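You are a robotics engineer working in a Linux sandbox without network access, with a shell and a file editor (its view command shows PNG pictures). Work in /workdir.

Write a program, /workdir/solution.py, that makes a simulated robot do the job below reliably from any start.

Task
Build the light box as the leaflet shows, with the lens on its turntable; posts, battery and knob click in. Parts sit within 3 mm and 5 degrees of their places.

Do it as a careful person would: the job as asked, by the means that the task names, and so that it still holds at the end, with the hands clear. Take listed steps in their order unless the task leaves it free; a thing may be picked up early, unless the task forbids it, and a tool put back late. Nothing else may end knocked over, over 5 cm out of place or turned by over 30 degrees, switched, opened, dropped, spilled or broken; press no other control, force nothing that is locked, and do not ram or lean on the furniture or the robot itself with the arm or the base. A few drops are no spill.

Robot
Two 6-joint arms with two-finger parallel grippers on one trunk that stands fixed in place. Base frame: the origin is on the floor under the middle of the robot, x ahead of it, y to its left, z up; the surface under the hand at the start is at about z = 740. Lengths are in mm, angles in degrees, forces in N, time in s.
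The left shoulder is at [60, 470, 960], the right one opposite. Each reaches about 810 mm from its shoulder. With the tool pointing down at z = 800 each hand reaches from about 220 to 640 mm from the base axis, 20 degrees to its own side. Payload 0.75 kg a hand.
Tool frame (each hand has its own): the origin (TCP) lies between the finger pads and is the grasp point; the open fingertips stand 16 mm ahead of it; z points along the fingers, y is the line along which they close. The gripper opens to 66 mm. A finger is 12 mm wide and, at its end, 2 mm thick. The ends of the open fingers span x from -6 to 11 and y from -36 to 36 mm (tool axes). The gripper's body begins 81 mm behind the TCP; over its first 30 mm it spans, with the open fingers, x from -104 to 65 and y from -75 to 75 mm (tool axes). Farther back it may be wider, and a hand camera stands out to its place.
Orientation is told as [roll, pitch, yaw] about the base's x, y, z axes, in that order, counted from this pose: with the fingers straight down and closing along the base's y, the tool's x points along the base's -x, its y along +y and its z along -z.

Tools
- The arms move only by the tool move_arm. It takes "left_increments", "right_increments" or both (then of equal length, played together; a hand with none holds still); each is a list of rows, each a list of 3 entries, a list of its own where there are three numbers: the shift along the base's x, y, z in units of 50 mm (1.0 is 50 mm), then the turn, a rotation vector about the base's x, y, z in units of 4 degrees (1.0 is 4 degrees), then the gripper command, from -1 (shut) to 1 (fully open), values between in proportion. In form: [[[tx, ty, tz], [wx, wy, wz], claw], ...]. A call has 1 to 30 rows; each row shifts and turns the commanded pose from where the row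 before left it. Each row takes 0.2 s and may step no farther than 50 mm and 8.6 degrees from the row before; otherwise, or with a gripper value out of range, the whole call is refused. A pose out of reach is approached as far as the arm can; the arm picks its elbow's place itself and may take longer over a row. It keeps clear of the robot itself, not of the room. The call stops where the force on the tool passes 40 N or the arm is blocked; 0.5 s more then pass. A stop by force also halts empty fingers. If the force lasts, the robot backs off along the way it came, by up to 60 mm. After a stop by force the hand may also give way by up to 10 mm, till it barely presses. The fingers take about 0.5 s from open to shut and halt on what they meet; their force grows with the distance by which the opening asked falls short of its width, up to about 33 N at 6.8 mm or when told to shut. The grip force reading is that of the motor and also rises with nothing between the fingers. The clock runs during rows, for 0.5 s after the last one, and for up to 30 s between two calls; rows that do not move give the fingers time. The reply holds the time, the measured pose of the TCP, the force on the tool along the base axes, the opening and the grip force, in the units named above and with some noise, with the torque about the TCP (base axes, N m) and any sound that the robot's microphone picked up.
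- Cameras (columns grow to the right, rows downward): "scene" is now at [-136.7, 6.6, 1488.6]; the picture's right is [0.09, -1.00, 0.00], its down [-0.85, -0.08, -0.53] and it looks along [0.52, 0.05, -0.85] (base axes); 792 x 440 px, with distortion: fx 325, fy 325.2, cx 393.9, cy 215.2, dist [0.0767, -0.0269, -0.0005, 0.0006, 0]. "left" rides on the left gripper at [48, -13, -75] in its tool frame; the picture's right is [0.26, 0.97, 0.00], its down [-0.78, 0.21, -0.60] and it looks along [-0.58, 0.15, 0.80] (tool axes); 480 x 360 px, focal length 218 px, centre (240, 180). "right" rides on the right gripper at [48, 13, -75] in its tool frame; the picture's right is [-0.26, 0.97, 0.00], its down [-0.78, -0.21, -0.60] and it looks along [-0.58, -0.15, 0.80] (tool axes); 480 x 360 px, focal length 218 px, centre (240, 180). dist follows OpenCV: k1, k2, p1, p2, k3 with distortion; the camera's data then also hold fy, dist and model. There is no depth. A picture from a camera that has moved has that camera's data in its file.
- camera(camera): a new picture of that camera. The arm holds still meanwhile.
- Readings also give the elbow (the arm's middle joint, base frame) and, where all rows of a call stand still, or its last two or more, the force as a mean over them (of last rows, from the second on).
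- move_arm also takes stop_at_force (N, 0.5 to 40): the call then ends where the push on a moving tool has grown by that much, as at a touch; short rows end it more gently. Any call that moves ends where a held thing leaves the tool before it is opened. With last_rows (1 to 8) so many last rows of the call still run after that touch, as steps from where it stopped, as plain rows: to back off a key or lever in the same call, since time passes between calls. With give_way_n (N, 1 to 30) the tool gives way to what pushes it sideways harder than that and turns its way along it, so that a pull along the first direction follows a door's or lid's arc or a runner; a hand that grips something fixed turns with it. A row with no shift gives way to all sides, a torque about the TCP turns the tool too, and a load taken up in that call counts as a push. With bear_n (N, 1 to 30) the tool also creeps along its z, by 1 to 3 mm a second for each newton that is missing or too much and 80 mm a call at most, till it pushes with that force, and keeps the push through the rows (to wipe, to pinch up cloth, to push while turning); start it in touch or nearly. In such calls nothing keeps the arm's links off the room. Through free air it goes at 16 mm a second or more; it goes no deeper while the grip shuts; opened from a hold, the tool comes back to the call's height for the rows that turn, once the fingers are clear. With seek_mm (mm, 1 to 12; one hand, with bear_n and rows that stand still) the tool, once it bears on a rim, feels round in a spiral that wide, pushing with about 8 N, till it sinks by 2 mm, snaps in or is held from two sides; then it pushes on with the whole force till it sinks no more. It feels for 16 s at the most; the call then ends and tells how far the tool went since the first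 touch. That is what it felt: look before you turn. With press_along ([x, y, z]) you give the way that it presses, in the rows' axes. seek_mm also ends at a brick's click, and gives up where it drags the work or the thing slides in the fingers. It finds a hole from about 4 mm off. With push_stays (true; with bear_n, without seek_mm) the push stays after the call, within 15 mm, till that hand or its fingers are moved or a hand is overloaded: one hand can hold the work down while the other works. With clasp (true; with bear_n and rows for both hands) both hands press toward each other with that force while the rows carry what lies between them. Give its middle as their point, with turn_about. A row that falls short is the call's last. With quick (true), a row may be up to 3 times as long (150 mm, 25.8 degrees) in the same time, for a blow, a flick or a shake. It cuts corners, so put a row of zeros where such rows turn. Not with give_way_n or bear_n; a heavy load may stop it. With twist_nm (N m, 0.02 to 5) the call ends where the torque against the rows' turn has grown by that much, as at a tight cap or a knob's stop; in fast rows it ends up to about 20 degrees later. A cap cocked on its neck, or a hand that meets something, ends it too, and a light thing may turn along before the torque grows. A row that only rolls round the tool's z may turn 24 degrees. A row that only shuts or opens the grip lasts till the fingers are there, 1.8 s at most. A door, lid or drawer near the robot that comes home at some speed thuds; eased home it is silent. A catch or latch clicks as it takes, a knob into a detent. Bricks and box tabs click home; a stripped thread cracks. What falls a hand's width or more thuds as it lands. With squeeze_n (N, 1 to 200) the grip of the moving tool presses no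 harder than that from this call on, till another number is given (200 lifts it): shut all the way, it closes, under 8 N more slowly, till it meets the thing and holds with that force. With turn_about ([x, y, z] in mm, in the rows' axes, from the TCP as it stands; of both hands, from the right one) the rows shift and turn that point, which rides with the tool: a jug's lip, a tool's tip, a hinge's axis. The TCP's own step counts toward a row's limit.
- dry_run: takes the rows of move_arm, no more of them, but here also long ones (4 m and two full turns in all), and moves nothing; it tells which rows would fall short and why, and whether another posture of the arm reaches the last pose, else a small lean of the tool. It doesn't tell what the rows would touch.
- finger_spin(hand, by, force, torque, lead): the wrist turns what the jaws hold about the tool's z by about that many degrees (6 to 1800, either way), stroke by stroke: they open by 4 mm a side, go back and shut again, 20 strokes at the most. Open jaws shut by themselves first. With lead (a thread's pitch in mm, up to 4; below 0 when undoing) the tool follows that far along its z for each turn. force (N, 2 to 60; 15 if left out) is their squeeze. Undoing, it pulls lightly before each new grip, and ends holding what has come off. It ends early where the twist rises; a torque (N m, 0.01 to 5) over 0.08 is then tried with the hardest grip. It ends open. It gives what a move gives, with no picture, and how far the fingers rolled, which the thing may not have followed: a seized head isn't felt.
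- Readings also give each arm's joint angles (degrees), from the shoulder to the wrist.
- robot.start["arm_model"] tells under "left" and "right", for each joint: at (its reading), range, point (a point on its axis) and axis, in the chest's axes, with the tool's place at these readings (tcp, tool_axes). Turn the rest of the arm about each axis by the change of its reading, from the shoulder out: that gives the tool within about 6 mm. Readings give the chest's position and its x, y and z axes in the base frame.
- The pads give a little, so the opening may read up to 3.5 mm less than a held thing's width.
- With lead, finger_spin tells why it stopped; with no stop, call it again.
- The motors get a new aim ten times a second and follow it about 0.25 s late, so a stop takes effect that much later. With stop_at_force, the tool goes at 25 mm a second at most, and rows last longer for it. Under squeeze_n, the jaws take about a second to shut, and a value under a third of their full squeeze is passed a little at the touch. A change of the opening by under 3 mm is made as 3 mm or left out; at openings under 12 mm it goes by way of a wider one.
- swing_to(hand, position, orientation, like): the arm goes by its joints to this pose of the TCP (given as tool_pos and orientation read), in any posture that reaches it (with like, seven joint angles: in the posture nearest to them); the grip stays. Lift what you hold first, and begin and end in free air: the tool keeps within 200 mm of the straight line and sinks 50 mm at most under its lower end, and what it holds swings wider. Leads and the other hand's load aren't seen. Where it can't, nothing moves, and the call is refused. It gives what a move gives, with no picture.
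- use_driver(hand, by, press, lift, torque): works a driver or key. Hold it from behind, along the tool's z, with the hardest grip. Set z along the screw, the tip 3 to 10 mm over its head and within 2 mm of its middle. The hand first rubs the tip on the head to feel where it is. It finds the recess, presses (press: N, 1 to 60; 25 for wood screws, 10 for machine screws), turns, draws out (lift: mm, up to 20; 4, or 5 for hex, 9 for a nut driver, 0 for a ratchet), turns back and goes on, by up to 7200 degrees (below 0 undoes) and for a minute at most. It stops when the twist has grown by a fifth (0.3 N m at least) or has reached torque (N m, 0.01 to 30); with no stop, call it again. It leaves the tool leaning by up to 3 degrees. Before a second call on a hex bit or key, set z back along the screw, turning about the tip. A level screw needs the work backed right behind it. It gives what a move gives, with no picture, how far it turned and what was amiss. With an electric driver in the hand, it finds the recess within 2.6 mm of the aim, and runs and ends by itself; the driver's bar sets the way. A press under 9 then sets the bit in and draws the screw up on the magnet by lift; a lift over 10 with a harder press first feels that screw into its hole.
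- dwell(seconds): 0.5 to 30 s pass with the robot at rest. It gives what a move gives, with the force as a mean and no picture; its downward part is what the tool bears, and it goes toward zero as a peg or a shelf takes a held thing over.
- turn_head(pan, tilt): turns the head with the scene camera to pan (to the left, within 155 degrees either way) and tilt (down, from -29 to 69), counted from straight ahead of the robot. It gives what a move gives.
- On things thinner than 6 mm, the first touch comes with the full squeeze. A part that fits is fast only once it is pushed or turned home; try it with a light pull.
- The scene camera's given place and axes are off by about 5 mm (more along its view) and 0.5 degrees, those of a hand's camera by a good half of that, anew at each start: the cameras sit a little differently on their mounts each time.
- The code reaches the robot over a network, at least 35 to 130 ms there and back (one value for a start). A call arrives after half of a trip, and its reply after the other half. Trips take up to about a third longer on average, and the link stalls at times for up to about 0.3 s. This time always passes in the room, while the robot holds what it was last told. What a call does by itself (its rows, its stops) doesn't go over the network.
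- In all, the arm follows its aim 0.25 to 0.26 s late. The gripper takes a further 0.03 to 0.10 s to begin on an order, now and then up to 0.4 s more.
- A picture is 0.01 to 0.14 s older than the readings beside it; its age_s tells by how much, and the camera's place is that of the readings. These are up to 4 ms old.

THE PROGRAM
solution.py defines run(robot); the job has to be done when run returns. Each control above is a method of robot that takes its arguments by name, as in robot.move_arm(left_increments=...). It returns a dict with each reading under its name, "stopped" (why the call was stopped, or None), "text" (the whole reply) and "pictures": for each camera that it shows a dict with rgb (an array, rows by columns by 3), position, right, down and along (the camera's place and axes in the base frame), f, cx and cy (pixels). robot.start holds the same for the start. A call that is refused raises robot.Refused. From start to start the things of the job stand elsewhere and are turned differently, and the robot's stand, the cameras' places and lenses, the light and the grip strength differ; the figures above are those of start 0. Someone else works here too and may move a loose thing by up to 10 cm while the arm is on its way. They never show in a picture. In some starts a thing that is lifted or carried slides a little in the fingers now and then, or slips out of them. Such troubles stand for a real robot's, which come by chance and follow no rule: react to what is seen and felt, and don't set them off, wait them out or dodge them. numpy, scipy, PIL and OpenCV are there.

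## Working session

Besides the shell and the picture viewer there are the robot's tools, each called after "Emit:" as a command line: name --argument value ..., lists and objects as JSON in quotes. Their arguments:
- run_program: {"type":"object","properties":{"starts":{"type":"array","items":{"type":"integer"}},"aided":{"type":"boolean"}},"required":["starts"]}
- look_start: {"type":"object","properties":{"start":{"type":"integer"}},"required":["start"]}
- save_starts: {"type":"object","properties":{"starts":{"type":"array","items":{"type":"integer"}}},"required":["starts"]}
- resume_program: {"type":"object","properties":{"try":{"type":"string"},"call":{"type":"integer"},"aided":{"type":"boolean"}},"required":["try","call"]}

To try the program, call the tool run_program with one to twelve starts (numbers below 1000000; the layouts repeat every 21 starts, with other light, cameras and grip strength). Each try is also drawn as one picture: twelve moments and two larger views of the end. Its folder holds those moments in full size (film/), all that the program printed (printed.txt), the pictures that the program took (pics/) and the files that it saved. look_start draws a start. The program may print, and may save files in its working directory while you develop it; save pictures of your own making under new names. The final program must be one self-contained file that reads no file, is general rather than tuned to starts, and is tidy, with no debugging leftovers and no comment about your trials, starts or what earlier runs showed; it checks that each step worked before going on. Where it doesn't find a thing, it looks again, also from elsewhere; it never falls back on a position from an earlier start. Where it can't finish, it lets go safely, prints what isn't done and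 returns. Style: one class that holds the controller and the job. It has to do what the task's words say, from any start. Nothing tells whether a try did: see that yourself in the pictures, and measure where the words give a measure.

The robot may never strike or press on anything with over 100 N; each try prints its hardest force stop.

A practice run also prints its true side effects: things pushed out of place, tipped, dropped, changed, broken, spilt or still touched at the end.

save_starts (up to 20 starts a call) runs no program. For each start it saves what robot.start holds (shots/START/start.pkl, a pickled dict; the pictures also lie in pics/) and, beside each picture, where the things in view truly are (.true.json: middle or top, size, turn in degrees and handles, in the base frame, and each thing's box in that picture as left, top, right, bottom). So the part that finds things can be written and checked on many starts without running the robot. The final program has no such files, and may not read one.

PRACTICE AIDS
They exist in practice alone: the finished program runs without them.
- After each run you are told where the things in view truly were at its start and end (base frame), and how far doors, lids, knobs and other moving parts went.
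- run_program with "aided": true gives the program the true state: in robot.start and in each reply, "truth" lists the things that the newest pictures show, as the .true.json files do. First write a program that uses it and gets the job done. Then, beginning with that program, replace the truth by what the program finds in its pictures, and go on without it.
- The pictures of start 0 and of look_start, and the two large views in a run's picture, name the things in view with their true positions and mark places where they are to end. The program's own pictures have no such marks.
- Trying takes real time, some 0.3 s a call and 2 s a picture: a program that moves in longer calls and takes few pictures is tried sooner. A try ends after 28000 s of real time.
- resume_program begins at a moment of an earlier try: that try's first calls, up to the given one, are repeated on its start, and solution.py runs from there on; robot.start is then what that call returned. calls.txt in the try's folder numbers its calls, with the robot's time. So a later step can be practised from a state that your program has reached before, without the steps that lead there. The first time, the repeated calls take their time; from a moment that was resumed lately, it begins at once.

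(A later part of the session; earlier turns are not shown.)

```bash
cd /workdir; cat dev/devlog.py; cat lg.sh; cat build.sh; for n in 63 65 66 69 70 72 73 75 77 79 80 82; do echo "== $n: $(wc -l < runs/017_start$n/out.txt) lines"; grep -c . runs/017_start$n/calls.txt; done
```

```text
# ======== DEV ========
import sys, pickle, io, time, os, base64, zlib, traceback
KINDS = dict(TURNTABLE=TURNTABLE, LENS=LENS, KNOB=KNOB, BATTERY=BATTERY, POST=POST, BACKDROP=BACKDROP, DIFFUSER=DIFFUSER, RAIL=RAIL, BAR=BAR)
SHARED = dict(KINDS, DE=DECK_EDGES, DS=DECK_SOLIDS, BS=BOARD_SOLIDS)
for _k, _v in KINDS.items(): SHARED[_k + 'e'] = _v.edges; SHARED[_k + 's'] = _v.solids
for _i, (_s, _p) in enumerate(STEPS): SHARED['place%d' % _i] = _p
def dump_state(b):
    ids = {id(v): k for k, v in SHARED.items()}
    f = io.BytesIO(); p = pickle.Pickler(f); p.persistent_id = lambda o: ids.get(id(o))
    p.dump({k: v for k, v in vars(b).items() if k != 'robot'}); return zlib.compress(f.getvalue(), 1)
def load_state(b, data):
    u = pickle.Unpickler(io.BytesIO(zlib.decompress(data))); u.persistent_load = SHARED.get; vars(b).update(u.load())
def fm(v, n=1): return '[' + ' '.join('%.*f' % (n, x) for x in np.ravel(v)) + ']'
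TRUE_NAMES = {'turntable': 'turntable', 'lens': 'red ringed lens', 'knob': 'dimmer knob', 'battery': 'lamp battery', 'post': 'grooved post', 'backdrop': 'backdrop panel', 'diffuser': 'diffuser panel', 'rail': 'top rail', 'light bar': 'light bar'}
class Spy:
    def __init__(s, r, n=0): s.r, s.n, s.start, s.t, s.truth, s.Refused = r, n, r.start, 0, None, r.Refused
    def __getattr__(s, name):
        def call(**k):
            out = getattr(s.r, name)(**k); s.n += 1; s.t = out.get('t', s.t); s.last = out
            if name == 'camera': s.truth = out.get('truth')
            else: s.reply = out
            if out.get('stopped') or out.get('heard'): log('!!', str(out.get('stopped') or '')[:110], out.get('heard') or '')
            if time.time() - T0 > 60 * MINUTES or s.n > 1100: log('GUARD'); raise SystemExit
            return out
        return call
T0 = time.time(); MINUTES = 105; OUT = None; SPY = None; DEPTH = [0]
def log(*a):
    if OUT: print('%4d %5.0f' % (SPY.n, SPY.t), ' ' * DEPTH[0], *a, file=OUT, flush=True)
    else: print(*a)
def overlay(view):
    im = cv2.resize((255 * (np.clip(view.image, 0, 255) / 255)**0.7).astype(np.uint8)[..., ::-1], None, fx=2, fy=2, interpolation=cv2.INTER_CUBIC)
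    im = np.ascontiguousarray(im)
    edge = cv2.morphologyEx(cv2.resize(view.free, None, fx=2, fy=2, interpolation=cv2.INTER_NEAREST), cv2.MORPH_GRADIENT, np.ones((2, 2))) > 0
    im[edge] = (255, 120, 0)
    for pix, col in getattr(view, 'dots', []):
        for p in pix: cv2.circle(im, tuple(np.round((p + .5) * 2 - .5).astype(int).tolist()), 1, col, -1)
    return im[::-1, ::-1] if view.arm else im
class Dev(LightBoxBuilder):
    def take_picture(s, arm=None):
        view = super().take_picture(arm); view.n = s.robot.n; view.dots = []
        if OUT: open('st/%03d.pkl' % view.n, 'wb').write(dump_state(s))
        return view
    def match(s, view, body, T, cov):
        m = super().match(view, body, T, cov); m.T, m.prior = T, cov; MATCHES.append(m); return m
    def fit(s, view, body, *a):
        MATCHES.clear(); met = super().fit(view, body, *a); m = next((m for m in MATCHES if m.met == met), MATCHES[0])
        if m.met:
            e = s.edges_in_view(view, body, m.T @ twist(m.step)); chi = m.step @ np.linalg.solve(m.prior, m.step)
            view.dots.append((project(view, put(m.T @ twist(m.step), e[:, :3])), (0, 255, 0) if met else (0, 0, 255)))
            if OUT: cv2.imwrite('ov/%03d.jpg' % view.n, overlay(view))
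            t = ''
            if s.robot.truth and body.name in TRUE_NAMES:
                c = put(s.world(body), [body.kind.middle])[0]; T = [x for x in s.robot.truth if x['name'] == TRUE_NAMES[body.name]]
                D = [x for x in s.robot.truth if x['name'] == 'light box deck']
                if D: s.bias = put(inv(s.deck.T), [[0, 0, 0]])[0] * 0; s.true_deck = frame(D[0]['centre']) @ spin(Z, D[0]["yaw"] + 90) @ shift(0, 22.5, 4)
                if T and hasattr(s, 'true_deck'):
                    c = put(s.true_deck @ inv(s.deck.T), [c])[0] - [0, 0, 6.75 * (body.kind is TURNTABLE)]
                    x = min(T, key=lambda x: norm(x['centre'] - c)); t = 'err' + fm(c - x['centre']) + ' t%s' % x.get('tilt')
            log('fit', view.camera.name, body.name, 'n%d met%.2f%s%s chi%.0f' % (len(e), m.met, '' if met else ' REJECT', ' BOLD(%.2f)' % MATCHES[0].met if m is not MATCHES[0] else '', chi), fm(m.step), 'sd' + fm(np.sqrt(np.diag(m.cov)), 2), t)
        elif body is not s.deck: log('fit', view.camera.name, body.name, 'UNSEEN')
        return met
    def send(s, arm, orders):
        before = arm.order, arm.read; out = super().send(arm, orders)
        if OUT: pickle.dump((s.robot.n, s.robot.t, arm.side, before, np.array(orders), arm.read, s.robot.reply[arm.name + '_contact_force'], arm.load and arm.load.name, sys._getframe(1).f_code.co_name, sys._getframe(2).f_code.co_name), open('moves.pkl', 'ab'))
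        return out
    def creep(s, arm, T, heading, points, trust):
        super().creep(arm, T, heading, points, trust)
        log('creep', arm.name, 'err', fm(put(s.world(arm.tool), points) - put(T, points)), 'F', fm(s.robot.reply[arm.name + '_contact_force'], 0), s.where(arm))
    def shove(s, arm, way, force, free=0):
        T = s.world(arm.tool); super().shove(arm, way, force, free)
        log('shove', fm(way), 'gone', fm((s.world(arm.tool) - T)[:3, 3]), 'F', fm(s.robot.reply[arm.name + '_contact_force'], 0), 'deck', fm(untwist(inv(s.board.T) @ s.deck.T)))
    def push(s, arm, part, plan):
        def pose(): f = s.footing(part)[0]; return fm([f[0, 3], f[1, 3], (np.arctan2(f[1, 0], f[0, 0]) / RAD + 90) % 180 - 90], 0)
        a, b = (put(part.T @ T, [[0, 0, 0]])[0, :2] for T in (plan.start, plan.end)); log('> push', arm.name, part.name, 'at', pose(), 'stick', fm(a, 0), fm(b, 0))
        super().push(arm, part, plan); log('  expected', pose())
    def detect(s, view, sort, spots):
        T, m = super().detect(view, sort, spots)
        log('detect', sort.name, '%.2f' % m, '' if T is None else fm(put(T, [sort.middle])) + ' yaw%.0f' % (np.arctan2(T[1, 0], T[0, 0]) / RAD)); return T, m
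    def slide(s, arm, T, trust=1.0):
        e = super().slide(arm, T, trust); r = s.robot.reply
        log('slide', arm.name, fm(T[:3, 3]), 'short', fm(e), 'F', fm(r[arm.name + '_contact_force'], 0), 'gap', arm.gap, s.where(arm)); return e
    def where(s, arm):
        if not arm.load: return ''
        return 'feet' + fm(put(inv(s.deck.T) @ s.world(arm.load), arm.load.kind.feet))
    def way_to(s, arm, goal, margins):
        p = super().way_to(arm, goal, margins); log('way', arm.name, 'PARK' if goal is PARKED else fm(goal, 0), None if p is None else len(p)); return p
    def set_gap(s, arm, gap):
        n = s.robot.n; super().set_gap(arm, gap)
        if s.robot.n > n: log('gap', arm.name, gap, '->', arm.gap)
    def bear_down(s, arm, T, force):
        out = super().bear_down(arm, T, force); r = s.robot.reply
        log('bear', force, s.where(arm), 'F', fm(r[arm.name + '_contact_force'], 0), 'gap', arm.gap)
        return out
    def uncertainty(s, part):
        u = super().uncertainty(part)
        if getattr(s, 'told', None) != u: log('uncertainty %.2f' % u)
        s.told = u; return u
    def turn_battery(s, view, part):
        T = part.T; super().turn_battery(view, part); log('battery turn', fm(untwist(inv(T) @ part.T)[3:], 0), 'top yaw %.0f' % (np.arctan2(part.T[1, 2], part.T[0, 2]) / RAD), [x['yaw'] for x in s.robot.truth or [] if 'batt' in x['name']])
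    def measure(s, part):
        super().measure(part); place = min((p for k, p in STEPS if k is part.kind), key=lambda p: norm((p - part.T)[:3, 3]))
        log('MEASURED', part.name, fm(s.miss(part, place)[0]), 'sure', part.sure, 'clicked', s.clicked)
    def persist(s, action, *a, **k):
        ok = super().persist(action, *a, **k)
        if not ok: log('## GAVE UP', getattr(action, '__name__', ''))
        if not ok and action == s.step and any(a[0] is x for x in (KNOB, BATTERY, LENS, BACKDROP, DIFFUSER, BAR)) and GO_ON:
            s.persist(s.empty_hands, tries=2); s.skipped = getattr(s, 'skipped', []) + [a[1]]; return not any(arm.load for arm in s.arms)
        return ok
    def survey(s):
        if RESUME: return
        super().survey()
        for a in s.arms: log('calib', a.name, fm(a.offset), fm(untwist(a.flange.T)), fm(untwist(inv(camera_mount(a.side)) @ a.camera.T), 2))
        log('deck', fm(untwist(s.deck.T)))
    def step(s, sort, place):
        if any(p is place for p in getattr(s, 'skipped', [])): return
        k = [p is place for _, p in STEPS].index(True)
        if k >= STOP_AT: raise SystemExit
        if k not in ONLY.get(tuple(s.robot.start['left_tool_pos']), [k]): return
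        log('=====', k, sort.name, 'deck', fm(untwist(s.deck.T)))
        if OUT: open('st/step%02d_%03d.pkl' % (k, s.robot.n), 'wb').write(dump_state(s))
        return super().step(sort, place)
def traced(name):
    f = getattr(Dev, name)
    def g(s, *a, **k):
        d = []
        for x in a:
            if isinstance(x, Record):
                d.append(getattr(x, 'name', ''))
                if hasattr(x, 'cost'): d.append('cost%.1f' % x.cost)
                if hasattr(x, 'grip'): d.append('pad' + fm(put(x.grip, [PAD]), 0) + ' way' + fm(x.grip[:3, 2], 2))
            elif name.endswith('board'): d.append(fm(x))
        log('>', name, *d); DEPTH[0] += 1
        try: return f(s, *a, **k)
        except RuntimeError as e:
            if not hasattr(e, 'told'): e.told = 1; log('## TROUBLE', e)
            raise
        finally: DEPTH[0] -= 1
    setattr(Dev, name, g)
for _n in 'calibrate take_stock search examine pick hand_over set_down rake put_back draw_deck return_deck press_top insert review recover empty_hands'.split():
    if hasattr(Dev, _n): traced(_n)
MATCHES = []; GO_ON = True; RESUME = None; STOP_AT = 99; ONLY = {}
def run(robot):
    global OUT, SPY
    os.makedirs('st', exist_ok=True); os.makedirs('ov', exist_ok=True)
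    OUT = open('out.txt', 'w'); globals()['print'] = lambda *a, file=None, **k: __import__('builtins').print(*a, file=file or OUT, flush=True); SPY = Spy(robot); b = Dev(SPY)
    if RESUME: SPY.n = RESUME[0]; load_state(b, base64.b64decode(RESUME[1]))
    try: b.build()
    except SystemExit: pass
    except Exception: log('EXC', traceback.format_exc())
    log('END'); open('st/end_%03d.pkl' % SPY.n, 'wb').write(dump_state(b))
#!/bin/bash
# lg.sh run from to [egrep -v pattern] : compact log
awk -v a=$2 -v b=$3 '$1>=a && $1<=b' runs/$1/out.txt | grep -vE "${4:-^$}" | sed -E 's/ +/ /g; s/^ //; s/ sd\[[^]]*\]//; s/-0\.0\b/0/g; s/\b0\.0\b/0/g; s/right/R/g; s/left/L/g; s/ gap [0-9.]+ / /' | cut -c1-${W:-150}
#!/bin/bash
# build.sh            -> final;  build.sh dev [stop_at] [state.pkl]
cd /workdir; cat src/*.py > solution.py
if [ "$1" = dev ]; then cat dev/devlog.py >> solution.py; echo "STOP_AT = ${2:-99}" >> solution.py
  if [ -n "$3" ]; then n=$(basename $3 .pkl); n=${n##*_}; echo "RESUME = (int('$n'), '$(base64 -w0 $3)')" >> solution.py; echo resume at call $n; fi
fi
[ -n "$EXTRA" ] && cat $EXTRA >> solution.py
python3 -c "import runpy; runpy.run_path('solution.py')" && wc -l solution.py
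== 63: 1470 lines
943
== 65: 1351 lines
879
== 66: 144 lines
75
== 69: 1610 lines
944
== 70: 704 lines
495
== 72: 1014 lines
664
== 73: 671 lines
514
== 75: 1643 lines
1004
== 77: 339 lines
148
== 79: 1172 lines
761
== 80: 1386 lines
881
== 82: 1195 lines
819
```

```bash
cd /workdir; for n in 63 65 69 75 79 80 82; do echo "== $n"; grep -E "=====|TROUBLE|GAVE UP|GUARD" runs/017_start$n/out.txt | sed -E 's/ +/ /g; s/deck \[.*//' | awk '{printf "%s | ", $0} END {print ""}' | cut -c1-1500; done
```

```text
== 63
 21 60 ===== 0 turntable  |  53 104 ===== 1 lens  |  86 163 ===== 1 lens  |  148 250 ===== 2 knob  |  209 332 ===== 3 battery  |  391 652 ===== 4 post  |  423 713 ===== 5 post  |  454 769 ===== 6 post  |  491 837 ===== 7 post  |  530 892 ===== 8 backdrop  |  614 1018 ===== 8 backdrop  |  721 1170 ===== 9 diffuser  |  887 1413 ## TROUBLE the diffuser does not go in |  887 1413 ===== 9 diffuser  |  943 1505 GUARD | 
== 65
 21 64 ===== 0 turntable  |  74 147 ===== 1 lens  |  133 231 ===== 2 knob  |  178 321 ## TROUBLE the knob is out of reach |  178 321 ===== 2 knob  |  178 321 ## TROUBLE the knob is out of reach |  178 321 ===== 2 knob  |  178 321 ## TROUBLE the knob is out of reach |  178 321 ===== 2 knob  |  178 321 ## TROUBLE the knob is out of reach |  178 321 ===== 2 knob  |  178 321 ## TROUBLE the knob is out of reach |  178 321 ## GAVE UP step |  178 321 ===== 3 battery  |  341 638 ===== 3 battery  |  345 651 ## TROUBLE the battery is not where it was |  345 651 ===== 3 battery  |  382 725 ===== 4 post  |  417 785 ===== 5 post  |  449 848 ===== 6 post  |  480 899 ===== 7 post  |  544 989 ===== 8 backdrop  |  723 1259 ## TROUBLE the backdrop does not go in |  723 1259 ===== 8 backdrop  |  879 1484 GUARD | 
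== 69
 19 56 ===== 0 turntable  |  50 95 ===== 1 lens  |  111 185 ===== 2 knob  |  114 190 ## TROUBLE the knob is out of reach |  114 190 ===== 2 knob  |  114 190 ## TROUBLE the knob is out of reach |  114 190 ===== 2 knob  |  114 190 ## TROUBLE the knob is out of reach |  114 190 ===== 2 knob  |  114 190 ## TROUBLE the knob is out of reach |  114 190 ===== 2 knob  |  114 190 ## TROUBLE the knob is out of reach |  114 190 ## GAVE UP step |  114 190 ===== 3 battery  |  141 288 ## TROUBLE the battery is not where it was |  141 288 ===== 3 battery  |  148 309 ## TROUBLE the battery is not where it was |  148 309 ===== 3 battery  |  173 384 ===== 3 battery  |  191 441 ## TROUBLE the battery is not where it was |  191 441 ===== 3 battery  |  195 454 ## TROUBLE the battery is not where it was |  195 454 ## GAVE UP step |  195 454 ===== 4 post  |  230 509 ===== 5 post  |  259 563 ===== 6 post  |  289 614 ===== 7 post  |  325 672 ===== 8 backdrop  |  485 888 ## TROUBLE the backdrop does not go in |  485 888 ===== 8 backdrop  |  647 1098 ===== 8 backdrop  |  750 1214 ===== 8 backdrop  |  853 1339 ===== 9 diffuser  |  944 1475 GUARD | 
== 75
 21 64 ===== 0 turntable  |  51 108 ===== 1 lens  |  84 157 ===== 2 knob  |  119 210 ===== 3 battery  |  151 261 ===== 4 post  |  182 321 ===== 5 post  |  215 386 ===== 6 post  |  250 448 ===== 7 post  |  282 494 ===== 8 backdrop  |  453 756 ## TROUBLE the backdrop does not go in |  453 756 ===== 8 backdrop  |  497 812 ===== 8 backdrop  |  643 1004 ## TROUBLE the backdrop does not go in |  643 1004 ===== 8 backdrop  |  769 1159 ## TROUBLE the backdrop does not go in |  769 1159 ===== 8 backdrop  |  840 1245 ## GAVE UP step |  840 1245 ===== 9 diffuser  |  965 1429 ===== 10 diffuser  | 1004 1499 GUARD | 
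== 79
 22 74 ===== 0 turntable  |  59 133 ===== 1 lens  |  116 202 ===== 2 knob  |  176 326 ## TROUBLE the right arm can't go straight there |  176 326 ===== 2 knob  |  296 534 ===== 3 battery  |  375 678 ## TROUBLE the battery is not where it was |  375 678 ===== 3 battery  |  423 760 ===== 4 post  |  457 822 ===== 5 post  |  494 886 ===== 6 post  |  526 941 ===== 7 post  |  552 979 ===== 8 backdrop  |  759 1326 ## TROUBLE the left arm can't go straight there |  759 1326 ===== 8 backdrop  |  759 1326 ===== 8 backdrop  |  759 1326 ===== 8 backdrop  |  759 1326 ===== 8 backdrop  |  759 1326 ## GAVE UP step |  759 1326 ## TROUBLE no way to take the backdrop as it must be held |  759 1326 ## TROUBLE no way to take the backdrop as it must be held |  759 1326 ## GAVE UP g |  759 1326 ## TROUBLE no way to take the backdrop as it must be held |  759 1326 ## TROUBLE no way to take the backdrop as it must be held |  759 1326 ## GAVE UP g | 
== 80
 18 52 ===== 0 turntable  |  68 126 ===== 1 lens  |  131 246 ===== 2 knob  |  168 313 ===== 3 battery  |  223 406 ===== 4 post  |  275 486 ===== 5 post  |  303 539 ===== 6 post  |  334 602 ===== 7 post  |  363 650 ===== 8 backdrop  |  471 829 ===== 9 diffuser  |  608 1052 ===== 10 diffuser  |  772 1298 ## TROUBLE the diffuser does not go in |  772 1298 ===== 10 diffuser  |  881 1450 GUARD | 
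== 82
 21 61 ===== 0 turntable  |  56 121 ===== 1 lens  |  115 213 ===== 2 knob  |  220 437 ===== 3 battery  |  319 635 ===== 4 post  |  350 682 ===== 5 post  |  383 749 ===== 6 post  |  413 801 ===== 7 post  |  445 850 ===== 8 backdrop  |  562 1061 ## TROUBLE the right arm can't go straight there |  562 1061 ===== 8 backdrop  |  562 1061 ===== 8 backdrop  |  562 1061 ===== 8 backdrop  |  562 1061 ===== 8 backdrop  |  562 1061 ## GAVE UP step |  819 1460 GUARD | 
```

```bash
cd /workdir; W=170 ./lg.sh 017_start75 282 380
```

```text
282 494 fit R deck n47 met0.91 chi0 [-0.1 0 0 0 0 0] 
282 494 fit R post n172 met0.82 chi6 [-0.3 -0.3 1.2 0.2 0.1 0] err[0.5 -0.5 0.8] t0
282 494 MEASURED post [0.5 0.8 0.9] sure True clicked True
282 494 ===== 8 backdrop deck [445.6 -109.9 768.9 0 -0.1 0.7]
282 494 > pick cost7.7 pad[-0 -0 125] way[0.71 -0.00 -0.71]
283 496 gap L 19.0 -> 19.2
283 496 way L [56 29 89 -54 47 -91] 4
285 500 fit L deck n27 met0.93 chi0 [0 -0.2 0.1 0 0 0] 
285 500 fit L backdrop n128 met0.98 chi1 [0.2 0.3 -0.6 0.1 0.1 0] err[0.3 -0.6 0.1] t0
286 502 slide L [471.9 90.1 903.0] short [1.9 2.3 -0.1] F [-4 4 1] 
287 503 creep L err [0.9 -1.0 0.5] F [-2 2 1] 
288 505 slide L [494.5 90.5 880.4] short [1.4 -1.2 -0.5] F [-3 4 2] 
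289 506 gap L 0 -> 1.9
290 510 slide L [494.5 90.5 1030.4] short [2.3 -1.4 0] F [0 -0 -2] feet[-28.2 200.4 132.4 145.8 201.0 131.5]
291 510 fit L backdrop n34 met0.91 chi0 [-0.7 -0.3 -0.4 -0.1 0.4 0] err[-0.5 -0.8 -1.0] t0
291 510 > hand_over L cost3.2 pad[36 -0 125] way[-0.61 0.00 -0.79]
291 510 way L [46 -2 97 32 49 132] 4
294 524 fit L deck n30 met1.00 chi0 [0.4 -0.1 0.3 0 0 0] 
294 524 fit L backdrop n32 met0.97 chi0 [1.7 -0.2 0.1 -0.1 -0.6 0] err[0 -1.4 -1.7] t0
295 525 gap R 19.0 -> 18.6
295 525 way R [50 24 50 28 81 -49] 3
297 529 fit R backdrop n76 met0.81 chi1 [-0.5 0.6 -1.0 0.2 0 0] err[0.3 -1.2 -1.9] t0
298 531 slide R [339.6 13.0 1121.2] short [-2.5 -1.9 3.0] F [0 -2 1] 
299 532 creep R err [0.7 0.5 -0.4] F [2 1 3] 
300 534 slide R [336.4 32.2 1095.8] short [-1.9 0.5 0.7] F [1 1 2] 
301 534 gap R 0 -> 1.9
303 536 gap L 19.0 -> 18.9
304 538 slide L [322.8 112.5 1123.1] short [0.2 0.6 0.5] F [1 -1 -2] 
305 538 fit R backdrop n41 met0.95 BOLD(0.82) chi1 [-2.7 0.5 -2.6 -0.3 -0.5 0.2] err[0.8 2.1 -4.1] t1
305 538 > insert R
305 538 way R [22 35 46 35 84 -68] 2
307 542 fit R backdrop n42 met0.90 chi0 [-0.1 0 -0.9 -0.2 -0.2 0] err[2.7 3.1 -4.1] t1
307 542 uncertainty 1.64
307 542 way L [36 49 51 71 47 92] None
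307 542 way L [61 48 42 -35 55 16] 2
310 554 gap L 66.0 -> 65.9
311 554 fit L deck n22 met1.00 chi0 [-0.2 0.2 -0.3 0 0 0.1] 
311 554 fit L post n120 met0.87 chi2 [0.5 0.1 0.1 0 0.1 0] err[0 -0.7 0.1] t0
311 554 fit L post n20 met0.75 chi1 [0 0.2 0.4 0 0.1 0] err[0 -0.5 0.1] t0
311 554 fit L post UNSEEN
311 554 fit L post UNSEEN
311 554 fit L backdrop n79 met0.96 chi12 [2.4 -0.9 3.6 0.4 0.7 -0.3] err[1.1 0.5 -1.4] t1
311 554 uncertainty 0.62
311 554 way L [35 44 46 39 59 -92] 5
313 561 fit L deck n68 met0.99 chi0 [0.2 0.2 -0.1 0 0 0] 
313 561 fit L post n114 met0.81 chi0 [0.1 0 -0.1 0 0 0] err[0.1 -0.6 0.1] t0
313 561 fit L post n25 met0.76 chi1 [0.3 0.3 0.2 0 0.1 -0.1] err[0 -0.5 0] t0
313 561 fit L post n41 met0.78 chi0 [0 -0.1 0.1 0 0 0] err[0 -0.5 0.1] t0
313 561 fit L post UNSEEN
313 561 fit L backdrop n52 met0.85 chi1 [0 -0.4 0.2 0.1 0.1 0.1] err[0.9 0.3 -1.5] t1
313 561 uncertainty 0.42
314 563 slide R [541.2 -150.1 1053.9] short [-1.7 -1.0 -3.2] F [-1 -0 2] feet[99.4 89.2 155.4 98.6 -84.8 153.8]
315 563 fit L deck n67 met0.96 chi0 [0 0.1 0 0 0 0] 
315 563 fit L backdrop n52 met0.77 chi1 [-0.2 0.1 0.2 0 0 0] err[0.1 0 -0.9] t1
316 564 creep R err [-2.2 0.9 -4.2 -1.8 0.9 -3.3] F [3 -0 3] feet[93.0 87.9 140.8 93.3 -86.1 141.7]
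317 566 creep R err [-3.3 0.6 0.3 -2.9 0.6 0.3] F [11 5 2] feet[91.9 87.6 145.3 92.3 -86.4 145.3]
318 567 creep R err [-0.7 -1.3 -1.1 -0.8 -1.3 -0.7] F [11 4 1] feet[94.4 85.7 143.9 94.4 -88.3 144.3]
319 568 creep R err [-0.9 -0.6 -0.2 -1.0 -0.6 -0.5] F [6 3 -0] feet[94.3 86.4 144.8 94.2 -87.6 144.5]
320 569 creep R err [0.6 -0.1 3.3 0.1 -0.1 2.8] F [9 3 3] feet[95.8 86.9 141.8 95.2 -87.1 141.3]
321 569 fit L deck n67 met0.94 chi0 [0 0.1 0 0 0 0] 
321 569 fit L backdrop n48 met0.83 chi0 [1.4 0.1 -0.5 0.1 -0.5 0.1] err[0.1 -0.7 -1.5] t0
322 570 creep R err [1.4 0.3 4.0 1.3 0.3 3.6] F [8 4 2] feet[96.6 87.3 139.5 96.5 -86.7 139.1]
323 570 fit L deck n67 met0.94 chi0 [0 0.1 0 0 0 0] 
323 570 fit L backdrop n48 met0.98 chi0 [0.6 -0.2 0.1 -0.2 -0.1 -0.1] err[-0.1 -1.0 -2.1] t1
325 573 slide R [541.3 -149.2 1059.9] short [-0.1 -0.1 2.7] F [-9 -3 -1] feet[94.6 87.2 154.4 94.7 -86.8 154.3]
326 573 fit R backdrop n42 met0.93 BOLD(0.78) chi1 [-3.2 0.3 -2.7 -0.4 -0.1 0.2] err[1.5 1.5 -3.4] t1
327 573 fit L deck n68 met0.96 chi0 [0 0.2 0 0 0 0] 
327 573 fit L backdrop n52 met0.88 chi3 [-3.7 0.2 4.6 0.4 2.4 0.2] err[1.3 2.0 1.1] t1
327 573 uncertainty 2.12
327 573 way L [53 45 31 -0 60 121] 3
330 582 fit L deck n117 met0.96 chi0 [-0.4 -0.4 0 -0.1 0 0] 
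330 582 fit L post n172 met0.91 chi1 [0 0.1 0.1 0 0.1 0] err[0 -0.7 0.1] t0
330 582 fit L post n171 met0.78 chi0 [0 0 0 0 0 0] err[0.1 -0.5 0] t0
330 582 fit L post n116 met0.83 chi1 [0 -0.2 0 0 0 -0.1] err[0 -0.7 0.1] t0
330 582 fit L post UNSEEN
330 582 fit L backdrop n92 met0.95 BOLD(0.82) chi0 [5.3 0 -1.7 0.2 -1.7 -0.6] err[0.7 -0.6 -1.8] t1
330 582 uncertainty 6.48
330 582 way L [35 49 52 72 47 91] 4
332 587 fit L deck n84 met0.95 chi0 [-0.1 -0.3 0 0 0 0] 
332 587 fit L post n75 met0.85 chi0 [0 0 0.2 0 0 0] err[0 -0.7 0.1] t0
332 587 fit L post n115 met0.96 chi1 [0.2 0 0 0 0.1 0.1] err[0.1 -0.6 0] t0
332 587 fit L post n64 met0.86 chi0 [-0.1 0.1 0.1 0 0 0] err[0 -0.6 0.1] t0
332 587 fit L post UNSEEN
332 587 fit L backdrop n54 met0.86 chi24 [3.8 -1.6 -3.5 -0.9 -6.5 -0.1] err[0.5 2.9 -5.1] t1
332 587 uncertainty 1.67
332 587 way L [42 40 82 124 34 -39] 4
334 594 fit L deck n40 met1.00 chi0 [-0.1 -0.1 -0.2 0 0 0.1] 
334 594 fit L post n179 met0.93 chi1 [0.1 0 0.1 0 0 0.1] err[0.1 -0.8 0.2] t0
334 594 fit L post n47 met0.79 chi1 [-0.2 0 0.1 0 0 -0.1] err[0.1 -0.6 0.1] t0
334 594 fit L post UNSEEN
334 594 fit L post UNSEEN
334 594 fit L backdrop n92 met0.76 BOLD(0.21) chi3 [-3.7 1.3 4.0 0.9 6.4 -0.1] err[0.8 -0.7 -1.4] t1
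335 595 slide R [541.6 -149.9 1054.4] short [0.3 -0.3 0.7] F [-9 -3 -0] feet[94.5 86.8 149.9 94.7 -87.2 150.5]
336 595 fit L deck n39 met1.00 chi0 [0 0 0 0 0 0] 
336 595 fit L backdrop n93 met0.82 chi0 [0.7 -0.4 -0.5 -0.1 0 0.2] err[0.5 -1.2 -1.8] t0
337 597 creep R err [0.2 1.4 5.1 0.5 1.4 5.1] F [6 3 2] feet[95.4 88.4 150.1 95.7 -85.6 150.1]
338 598 creep R err [0.1 0.9 -0.5 -0.2 0.9 -1.0] F [10 5 2] feet[95.3 87.8 144.5 95.0 -86.2 144.0]
339 599 creep R err [-1.3 -1.5 -2.1 -1.6 -1.5 -2.0] F [4 2 -1] feet[93.9 85.5 142.9 93.5 -88.5 143.0]
340 600 creep R err [-0.5 -1.2 -1.5 -1.1 -1.2 -1.6] F [4 1 -0] feet[94.6 85.8 143.5 94.1 -88.2 143.4]
341 602 creep R err [1.9 0.1 5.0 2.3 0.1 4.1] F [9 4 2] feet[97.1 87.1 142.5 97.5 -86.9 141.6]
342 602 fit L deck n39 met1.00 chi0 [0 -0.1 0 0 0 0] 
342 602 fit L backdrop n94 met0.80 chi1 [-0.6 0.4 0.8 0.1 -0.1 0] err[0.6 -0.1 -1.6] t1
344 604 slide R [541.7 -149.9 1060.1] short [-0.8 0.7 3.2] F [-9 -3 0] feet[95.6 86.6 154.1 95.9 -87.4 153.7]
345 604 fit R backdrop n41 met0.87 BOLD(0.72) chi1 [-1.5 -0.1 -2.6 -0.6 -0.5 0.4] err[1.2 2.0 -3.3] t0
346 604 fit L deck n39 met1.00 chi0 [0.1 -0.2 0 0 0 0.1] 
346 604 fit L backdrop n91 met0.80 chi2 [1.9 0.2 2.1 0.4 0.5 -0.4] err[1.0 -0.4 -1.1] t0
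346 604 uncertainty 0.87
346 604 way L [34 44 48 39 58 -94] 5
349 613 fit L deck n78 met0.91 chi0 [-0.1 0.4 0 0 0 0] 
349 613 fit L post n105 met0.84 chi0 [0.1 0 -0.1 0 0 0] err[0.1 -0.8 0.1] t0
349 613 fit L post n32 met0.73 chi1 [0.2 0.1 0.1 0 0.1 0] err[0.1 -0.6 0.1] t0
349 613 fit L post n27 met0.67 chi0 [-0.1 0 0.1 0 0 0] err[-0.1 -0.6 0.1] t0
349 613 fit L post UNSEEN
349 613 fit L backdrop n52 met0.85 chi2 [-0.2 -0.6 0.2 0.1 0.1 0.2] err[0.6 0 -1.1] t0
349 613 uncertainty 0.41
350 615 slide R [541.6 -149.7 1054.5] short [-1.2 1.0 -1.6] F [10 4 3] feet[96.9 86.0 152.6 96.4 -88.0 152.6]
351 615 fit L deck n78 met0.91 chi0 [0.1 0.1 0 0 0 0] 
351 615 fit L backdrop n52 met0.81 chi1 [0 0.1 0 0 0 0] err[0.6 -0.6 -1.9] t0
352 617 creep R err [-0.4 2.2 1.8 0.1 2.2 1.6] F [11 4 2] feet[94.8 89.2 146.8 95.3 -84.8 146.6]
353 618 creep R err [0.7 1.5 0.2 0 1.5 -0.6] F [10 4 2] feet[95.9 88.5 145.2 95.2 -85.5 144.4]
354 619 creep R err [0.1 -1.0 -0.7 -0.4 -1.0 0] F [6 3 -0] feet[95.2 86.0 144.3 94.7 -88.0 145.0]
355 620 creep R err [-0.8 -0.3 0.8 -0.8 -0.3 1.2] F [-4 -1 -0] feet[94.4 86.7 145.8 94.4 -87.3 146.2]
356 622 creep R err [2.2 1.4 6.9 2.6 1.4 5.9] F [8 4 3] feet[97.4 88.4 145.4 97.8 -85.6 144.4]
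357 622 fit L deck n75 met0.92 chi0 [0.1 0 0 0 0 0] 
357 622 fit L backdrop n50 met0.86 chi0 [0.8 0.1 0 0 -0.2 -0.1] err[-0.2 -1.1 -1.6] t1
359 624 slide R [541.6 -149.3 1060.4] short [-0.5 -0.6 3.2] F [-9 -4 0] feet[95.2 87.7 153.8 95.8 -86.3 153.7]
360 624 fit R backdrop n41 met0.88 BOLD(0.78) chi1 [-2.5 -0.2 -2.5 -0.4 -0.5 0.3] err[0.4 1.7 -3.1] t0
361 624 fit L deck n75 met0.88 chi0 [0.1 0.1 0 0 0 0] 
361 624 fit L backdrop n52 met0.90 chi3 [2.7 0.5 3.4 0.4 0.5 0] err[0.4 -1.5 0.4] t0
361 624 uncertainty 1.91
361 624 way L [55 38 47 -3 50 90] 3
363 631 fit L deck n53 met1.00 chi1 [-0.7 -0.2 -0.3 0 0.1 0.1] 
363 631 fit L post n177 met0.88 chi1 [0.2 0.1 -0.2 0.1 0 0] err[0.1 -0.9 0.1] t0
363 631 fit L post n40 met0.78 chi1 [-0.2 -0.3 0.2 0 0 0] err[0.1 -0.6 0.1] t0
363 631 fit L post UNSEEN
363 631 fit L post UNSEEN
363 631 fit L backdrop n102 met0.94 chi2 [-0.5 -0.2 -0.7 0.1 0.2 -0.2] err[0.1 -1.0 -0.9] t0
363 631 uncertainty 0.41
364 633 slide R [541.3 -149.0 1054.3] short [-0.4 1.2 -1.1] F [12 6 3] feet[96.2 85.5 151.8 95.7 -88.5 152.2]
365 633 fit L deck n53 met1.00 chi0 [0 0 0 0 0 0] 
365 633 fit L backdrop n102 met0.89 chi3 [0 0.1 0.2 0 0 0] err[0.9 -0.9 -1.2] t0
366 634 creep R err [0.6 -0.2 1.7 0.4 -0.2 1.6] F [11 4 3] feet[95.8 86.8 146.7 95.5 -87.2 146.6]
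367 636 creep R err [1.4 0.6 2.5 1.0 0.6 2.2] F [11 4 3] feet[96.5 87.6 141.0 96.2 -86.4 140.7]
368 636 fit L deck n53 met1.00 chi0 [0 0 0 0 0 0] 
368 636 fit L backdrop n104 met0.87 chi0 [-0.4 0.1 0.2 0.1 0 0] err[1.1 -0.6 -1.5] t0
369 637 creep R err [1.1 1.1 1.0 1.0 1.1 0.3] F [11 4 2] feet[96.3 88.0 136.1 96.2 -85.9 135.4]
370 637 fit L deck n53 met1.00 chi0 [-0.1 0 0 0 0 0] 
370 637 fit L backdrop n105 met0.92 chi0 [0.2 0.3 -0.2 0 0 0] err[0.3 -1.0 -0.9] t0
371 638 creep R err [1.2 0 1.6 1.7 0 1.3] F [9 4 2] feet[96.3 87.0 131.7 96.9 -87.0 131.3]
372 638 fit L deck n53 met1.00 chi0 [0 0 0 0 0 0] 
372 638 fit L backdrop n105 met0.90 chi0 [-0.2 -0.5 -0.1 -0.1 0.1 0.1] err[0.8 -0.5 -1.1] t0
373 640 creep R err [1.2 -0.2 1.6 1.3 -0.2 1.1] F [10 4 1] feet[96.3 86.7 126.5 96.5 -87.3 126.0]
374 641 creep R err [0.6 0.4 -0.9 -0.1 0.4 -1.2] F [10 4 0] feet[95.8 87.4 113.6 95.0 -86.6 113.3]
375 642 creep R err [0 -0.3 -4.0 -0.1 -0.3 -3.5] F [1 0 2] feet[95.1 86.7 84.7 95.0 -87.3 85.2]
376 644 creep R err [0.8 0.4 -3.1 1.0 0.4 -2.7] F [2 0 1] feet[95.8 87.3 42.1 96.1 -86.7 42.5]
377 646 creep R err [0.3 0.3 -1.3 0.3 0.3 -1.8] F [2 0 5] feet[95.3 87.3 1.2 95.3 -86.7 0.7]
378 647 creep R err [1.0 1.0 2.9 1.3 1.0 1.8] F [-2 -2 8] feet[96.0 88.0 1.4 96.3 -86.0 0.3]
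380 648 fit L deck n30 met1.00 chi0 [0 0 0 0 0 0] 
380 648 fit L backdrop n95 met0.91 chi6 [4.7 -1.0 -0.2 -0.3 -0.6 -0.3] err[0.6 -3.8 -0.9] t1
```

```bash
cd /workdir; W=150 ./lg.sh 017_start75 380 500 "fit . (deck|post)|fit (left|right) (deck|post)|way "
```

```text
380 648 fit L backdrop n95 met0.91 chi6 [4.7 -1.0 -0.2 -0.3 -0.6 -0.3] err[0.6 -3.8 -0.9] t1
382 653 slide R [541.5 -146.2 1059.8] short [-1.3 -1.0 5.5] F [-8 -3 -0] feet[95.5 87.7 151.3 95.7 -86.3 151.6]
383 653 fit R backdrop n40 met0.88 BOLD(0.68) chi1 [-5.1 -0.2 -3.2 -0.4 -0.7 0.4] err[1.1 1.5 -3.8] t0
384 653 fit L backdrop n104 met0.89 chi3 [1.7 0.4 2.9 0.6 0.8 -0.3] err[0.8 -1.1 -0.8] t0
384 653 uncertainty 0.63
386 659 fit L backdrop n58 met0.88 BOLD(0.73) chi2 [5.5 -1.0 -11.3 -0.4 -4.8 -0.2] err[-0.5 0.4 -12.5] t0
386 659 uncertainty 6.83
389 670 fit L backdrop n78 met0.96 chi22 [-4.3 1.3 11.9 0.5 4.8 0.1] err[0.6 -0.9 -1.1] t0
389 670 uncertainty 0.80
391 676 fit L backdrop n52 met0.87 chi2 [0.1 -0.5 0.1 0.1 0.1 0.2] err[0.2 -0.8 -1.3] t0
392 677 slide R [541.8 -149.1 1054.1] short [0.2 1.1 0.9] F [10 5 2] feet[96.2 86.1 150.3 95.9 -87.9 150.1]
393 677 fit L backdrop n52 met0.88 chi1 [0.2 -0.2 -0.2 0 0 0] err[0.4 -0.6 -1.4] t0
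394 679 creep R err [1.4 0 3.0 0.7 0 2.3] F [12 4 3] feet[96.6 87.0 148.0 95.8 -87.0 147.3]
395 680 creep R err [0.5 -0.4 2.4 0.5 -0.4 2.0] F [9 3 2] feet[95.7 86.5 147.4 95.6 -87.5 147.0]
396 681 creep R err [0.3 -0.4 2.5 0.1 -0.4 2.1] F [5 2 -0] feet[95.5 86.6 147.5 95.3 -87.4 147.1]
397 682 creep R err [-2.1 2.3 3.8 -1.6 2.3 2.6] F [8 4 2] feet[93.1 89.3 142.3 93.6 -84.7 141.1]
398 682 fit L backdrop n48 met0.94 chi0 [0.7 0 -0.1 0 -0.2 0] err[0.2 -1.1 -1.9] t0
399 684 creep R err [-0.2 1.7 4.1 -0.5 1.7 3.2] F [6 3 2] feet[95.0 88.7 140.1 94.7 -85.3 139.1]
400 684 fit L backdrop n47 met0.89 chi0 [0.1 0 0.6 0 0.2 0] err[0.5 -1.6 -1.4] t0
402 686 slide R [541.9 -148.2 1059.6] short [-0.4 -1.4 6.0] F [-9 -4 -1] feet[92.9 88.3 150.9 93.4 -85.7 151.0]
403 686 fit R backdrop n40 met0.88 chi1 [-1.9 -0.1 -1.3 -0.1 -0.4 0.1] err[0.1 0.4 -1.4] t1
404 686 fit L backdrop n52 met0.85 chi3 [0.7 0.4 1.7 0.2 0.4 -0.2] err[0.4 -0.7 0.3] t1
404 686 uncertainty 1.68
407 697 fit L backdrop n52 met1.00 chi3 [0.7 -0.3 -0.8 0 -0.1 0] err[-0.1 -0.8 -0.3] t1
407 697 uncertainty 0.37
408 698 slide R [542.2 -149.6 1053.5] short [-0.9 -0.6 1.2] F [12 4 2] feet[95.6 87.0 149.2 96.1 -87.0 150.0]
409 698 fit L backdrop n52 met0.98 chi3 [-0.1 0.3 0.1 0 0 0] err[0.1 -1.1 -0.8] t0
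410 700 creep R err [1.0 1.3 1.3 -0.1 1.3 0.4] F [11 4 2] feet[96.2 88.2 146.3 95.1 -85.8 145.4]
411 701 creep R err [-1.4 -1.6 -0.3 -1.1 -1.6 0.3] F [8 4 1] feet[93.8 85.4 144.7 94.1 -88.6 145.3]
412 702 creep R err [0.3 -0.2 0.5 0 -0.2 0.6] F [11 5 2] feet[95.5 86.7 145.5 95.2 -87.3 145.6]
413 703 creep R err [0.2 1.3 3.7 0.3 1.3 2.9] F [10 4 2] feet[95.3 88.3 142.2 95.5 -85.7 141.4]
414 703 fit L backdrop n61 met0.98 chi0 [-0.1 -0.2 0.2 -0.1 -0.1 0.1] err[0 -0.3 -0.5] t0
415 705 creep R err [-0.5 0.8 5.6 0.3 0.8 5.0] F [7 3 1] feet[94.7 87.8 141.9 95.5 -86.2 141.3]
416 705 fit L backdrop n61 met0.98 chi0 [0.4 0.4 -0.3 0.1 0 -0.1] err[0.1 -0.3 -1.2] t0
418 707 slide R [542.0 -149.6 1059.5] short [0.2 -0.5 2.3] F [-10 -4 -1] feet[93.1 87.6 154.8 94.5 -86.4 154.6]
419 707 fit R backdrop n39 met0.85 chi0 [-0.6 -0.3 -0.4 -0.1 0 0.1] err[-0.1 -1.2 -0.7] t0
420 707 fit L backdrop n50 met1.00 chi0 [-0.1 0 -0.4 -0.1 -0.1 0] err[0.1 -1.1 -1.1] t0
420 707 uncertainty 0.56
422 714 fit L backdrop n49 met0.94 chi3 [0.4 -0.2 0.2 0.2 0.1 0.1] err[0.5 -0.8 -1.0] t0
422 714 uncertainty 0.41
423 715 slide R [542.1 -149.9 1053.9] short [0.5 0.5 -2.3] F [10 3 2] feet[94.9 86.4 153.2 94.8 -87.6 153.3]
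424 715 fit L backdrop n49 met0.86 chi1 [0.2 -0.1 0.1 0 0 0] err[-0.3 -1.3 -2.2] t0
425 716 creep R err [-0.1 1.1 1.3 0 1.1 0.6] F [10 4 3] feet[95.1 88.0 146.3 95.2 -86.0 145.6]
426 718 creep R err [1.1 -0.1 1.3 0.7 -0.1 0.6] F [10 4 2] feet[96.3 86.9 146.3 95.9 -87.1 145.6]
427 719 creep R err [0.8 0.6 0.8 0.4 0.6 0.1] F [8 3 1] feet[96.0 87.6 145.8 95.6 -86.4 145.1]
428 720 creep R err [-1.0 -0.2 -1.0 -1.9 -0.2 -0.3] F [9 3 1] feet[94.1 86.8 144.0 93.3 -87.2 144.7]
429 721 creep R err [0.6 2.1 7.5 0.4 2.1 6.9] F [7 3 1] feet[95.8 89.1 146.0 95.6 -84.9 145.4]
430 721 fit L backdrop n54 met0.91 chi0 [0.9 -0.2 -0.4 -0.1 -0.1 0] err[0.1 -1.5 -2.2] t0
432 724 slide R [542.2 -149.1 1060.2] short [-0.3 -0.1 3.8] F [-10 -4 0] feet[94.4 86.8 153.0 94.9 -87.2 153.3]
433 724 fit R backdrop n40 met0.90 BOLD(0.69) chi1 [-1.5 0.4 -2.5 -0.3 -0.6 0.1] err[0.7 0 -3.7] t0
434 724 fit L backdrop n58 met0.83 chi7 [3.0 1.1 -2.0 0.8 -3.5 0.6] err[0.9 1.1 -5.8] t0
434 724 uncertainty 1.73
436 730 fit L backdrop n88 met0.82 BOLD(0.35) chi2 [-1.8 -1.6 5.0 -0.5 4.2 -0.9] err[-0.3 -1.0 -0.7] t0
436 730 uncertainty 6.65
439 739 fit L backdrop n52 met0.87 chi1 [2.3 0.1 0.5 0 -0.4 -0.1] err[0.1 -3.1 -0.4] t0
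439 739 uncertainty 1.67
442 748 fit L backdrop n99 met0.99 chi9 [-2.1 0.4 -0.2 0.1 0.4 0.1] err[0.5 -1.8 -0.7] t0
443 749 slide R [542.0 -148.7 1053.4] short [-0.6 0.5 -1.0] F [12 5 2] feet[96.0 86.1 151.7 95.9 -87.9 152.1]
444 749 fit L backdrop n100 met0.92 chi3 [-0.1 0.2 0.2 0 0 0] err[0 -1.0 -0.4] t0
445 750 creep R err [-0.6 -0.2 0.9 -0.2 -0.2 1.2] F [12 5 2] feet[94.6 86.8 145.9 95.0 -87.2 146.2]
446 752 creep R err [-1.6 0.4 2.6 -1.2 0.4 1.8] F [11 4 3] feet[93.5 87.4 141.1 94.0 -86.6 140.3]
447 752 fit L backdrop n100 met0.89 chi0 [-0.6 0 0.4 0 0 0] err[0.7 -0.9 -0.4] t0
448 753 creep R err [0.8 1.4 6.1 0.9 1.4 3.4] F [8 2 6] feet[95.9 88.4 141.6 96.1 -85.6 138.9]
449 753 fit L backdrop n100 met0.88 chi2 [-0.2 -1.3 -0.3 -0.5 0.1 0.4] err[0.6 -1.1 -0.6] t1
451 756 slide R [541.9 -149.3 1059.4] short [0.6 -0.8 3.2] F [-8 -4 -1] feet[93.7 87.6 153.7 94.1 -86.4 153.8]
452 756 fit R backdrop n40 met0.93 BOLD(0.82) chi1 [-1.0 0.8 -3.5 -0.2 -0.8 -0.1] err[0.7 0.1 -4.2] t0
453 756 fit L backdrop n98 met0.97 chi2 [0.6 0.2 3.4 0.4 0.8 -0.3] err[0.4 -1.4 -0.8] t0
453 756 ## TROUBLE the backdrop does not go in
453 756 > recover
453 756 ===== 8 backdrop deck [447.0 -109.4 769.2 0 -0.1 0.8]
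453 756 > insert R
455 757 fit R backdrop n39 met0.78 chi0 [-0.6 -0.2 -0.7 -0.1 0 0] err[0.7 -0.3 -1.2] t1
455 757 uncertainty 1.63
457 763 fit L backdrop n54 met0.96 chi5 [2.7 0.2 0.3 0.2 -0.4 -0.1] err[0 -1.5 -0.9] t1
457 763 uncertainty 0.56
460 773 fit L backdrop n81 met0.96 chi12 [-1.6 0.1 -0.3 0 0.3 -0.1] err[0.6 -0.8 -1.2] t1
460 773 uncertainty 0.34
461 774 slide R [541.9 -149.8 1054.0] short [0 -2.0 -1.5] F [12 5 2] feet[95.0 89.6 153.1 94.8 -84.4 152.3]
462 774 fit L backdrop n80 met0.97 chi5 [0.1 0.2 0.3 0 0 0] err[0.2 -1.3 -1.5] t0
463 776 creep R err [-0.8 0.7 0.7 -0.6 0.7 0.3] F [11 5 3] feet[94.4 87.7 145.7 94.5 -86.3 145.3]
464 777 creep R err [0.7 -0.6 0.7 0.4 -0.6 0.3] F [7 3 1] feet[95.8 86.3 145.7 95.5 -87.7 145.3]
465 778 creep R err [0.5 -0.8 0.5 0.2 -0.8 0.1] F [9 4 2] feet[95.7 86.1 145.5 95.3 -87.9 145.1]
466 779 creep R err [-0.2 -0.2 0.8 -0.4 -0.2 0.4] F [8 3 0] feet[94.9 86.8 145.8 94.8 -87.2 145.4]
467 780 creep R err [-0.9 0.2 4.5 -0.2 0.2 4.4] F [9 4 3] feet[94.3 87.2 143.0 94.9 -86.8 142.9]
468 780 fit L backdrop n80 met0.97 chi0 [-0.5 0 0 0 0.1 0] err[0.2 -1.0 -1.5] t0
470 783 slide R [542.0 -149.9 1059.9] short [1.1 -0.1 2.5] F [-9 -2 -2] feet[92.3 87.1 154.5 93.1 -86.9 154.5]
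471 783 fit R backdrop n39 met0.85 chi0 [0 0.2 -0.3 0 -0.1 0] err[0.3 -1.2 -1.3] t0
472 783 fit L backdrop n80 met0.97 chi3 [-0.5 -0.5 -0.3 -0.1 0 0] err[0 -1.0 -1.6] t0
472 783 uncertainty 0.68
474 789 fit L backdrop n52 met0.79 chi0 [0 0 0 0 0 0] err[0.7 -0.2 -1.3] t0
474 789 uncertainty 0.40
475 791 slide R [541.7 -150.3 1054.4] short [-0.1 -0.3 -3.2] F [12 5 2] feet[96.0 87.4 154.4 95.1 -86.6 154.1]
476 791 fit L backdrop n52 met0.81 chi0 [0.1 0.1 -0.1 0 0 0] err[0.5 -0.2 -2.2] t0
477 792 creep R err [0.1 0 5.0 1.0 0 4.9] F [8 3 2] feet[95.3 87.0 150.0 96.1 -87.0 149.9]
478 794 creep R err [0.7 -0.3 1.0 1.2 -0.3 1.2] F [8 4 2] feet[95.8 86.6 146.0 96.3 -87.4 146.2]
479 795 creep R err [1.6 0 1.3 1.1 0 1.2] F [8 4 2] feet[96.8 87.0 146.3 96.2 -87.0 146.2]
480 796 creep R err [-3.2 -1.2 -3.9 -3.3 -1.2 -3.2] F [10 4 2] feet[91.9 85.8 141.1 91.8 -88.2 141.8]
481 797 creep R err [0.9 0.2 2.7 0.8 0.2 2.7] F [8 3 2] feet[96.1 87.1 138.5 96.0 -86.9 138.5]
482 797 fit L backdrop n47 met0.91 chi0 [0.8 -0.1 0 0 -0.2 0] err[-0.2 -1.0 -2.0] t0
483 798 creep R err [1.4 0 -1.5 1.1 0 -1.5] F [9 4 2] feet[96.6 86.9 131.3 96.2 -87.1 131.3]
484 798 fit L backdrop n48 met0.95 chi0 [0.6 -0.4 0.4 -0.1 0.1 0.1] err[0 -1.3 -1.8] t0
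485 800 creep R err [2.7 -0.1 0.2 1.5 -0.2 -0.2] F [8 3 2] feet[97.8 86.8 125.3 96.6 -87.2 124.9]
486 801 creep R err [1.2 -0.2 -1.5 1.2 -0.2 -1.9] F [9 3 1] feet[96.3 86.7 110.6 96.3 -87.3 110.2]
487 803 creep R err [0.7 -0.3 -6.1 0.6 -0.3 -5.5] F [1 -0 2] feet[95.7 86.7 76.5 95.7 -87.3 77.2]
488 804 creep R err [-0.5 -0.6 -6.4 0 -0.6 -5.7] F [1 0 2] feet[94.5 86.4 30.9 95.0 -87.6 31.6]
489 806 creep R err [-0.1 1.0 2.4 0.4 1.1 0.8] F [-2 -5 15] feet[94.9 88.0 1.4 95.4 -85.9 -0.2]
490 807 creep R err [-0.5 1.2 3.0 0.3 1.2 1.4] F [-5 -4 9] feet[94.5 88.2 1.5 95.3 -85.8 -0.1]
492 808 fit L backdrop n69 met0.69 chi1 [2.0 0.1 1.2 0.1 -0.8 -0.5] err[-0.5 -0.9 0.3] t0
494 810 gap R 19.0 -> 18.9
495 812 slide R [544.1 -176.9 938.4] short [-1.7 -1.8 -0.6] F [6 2 -2] 
496 812 fit L backdrop n71 met0.59 chi0 [0.1 -0.5 0.4 0.4 -0.2 0.1] err[-0.5 -0.8 0.7] t0
497 812 fit R backdrop n35 met0.57 chi1 [-0.3 -0.2 0.1 0 0 -0.2] err[-0.6 -0.6 0.8] t0
497 812 MEASURED backdrop [0.6 2.3 0.5] sure True clicked False
497 812 > recover
497 812 ===== 8 backdrop deck [447.1 -109.2 769.2 0 -0.1 0.8]
497 812 > pick cost2.5 pad[12 -0 125] way[-0.61 -0.00 -0.79]
500 821 fit R backdrop n85 met0.94 chi1 [-0.4 1.0 0.1 0.3 0.1 0] err[-0.1 -0.3 0.9] t0
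```

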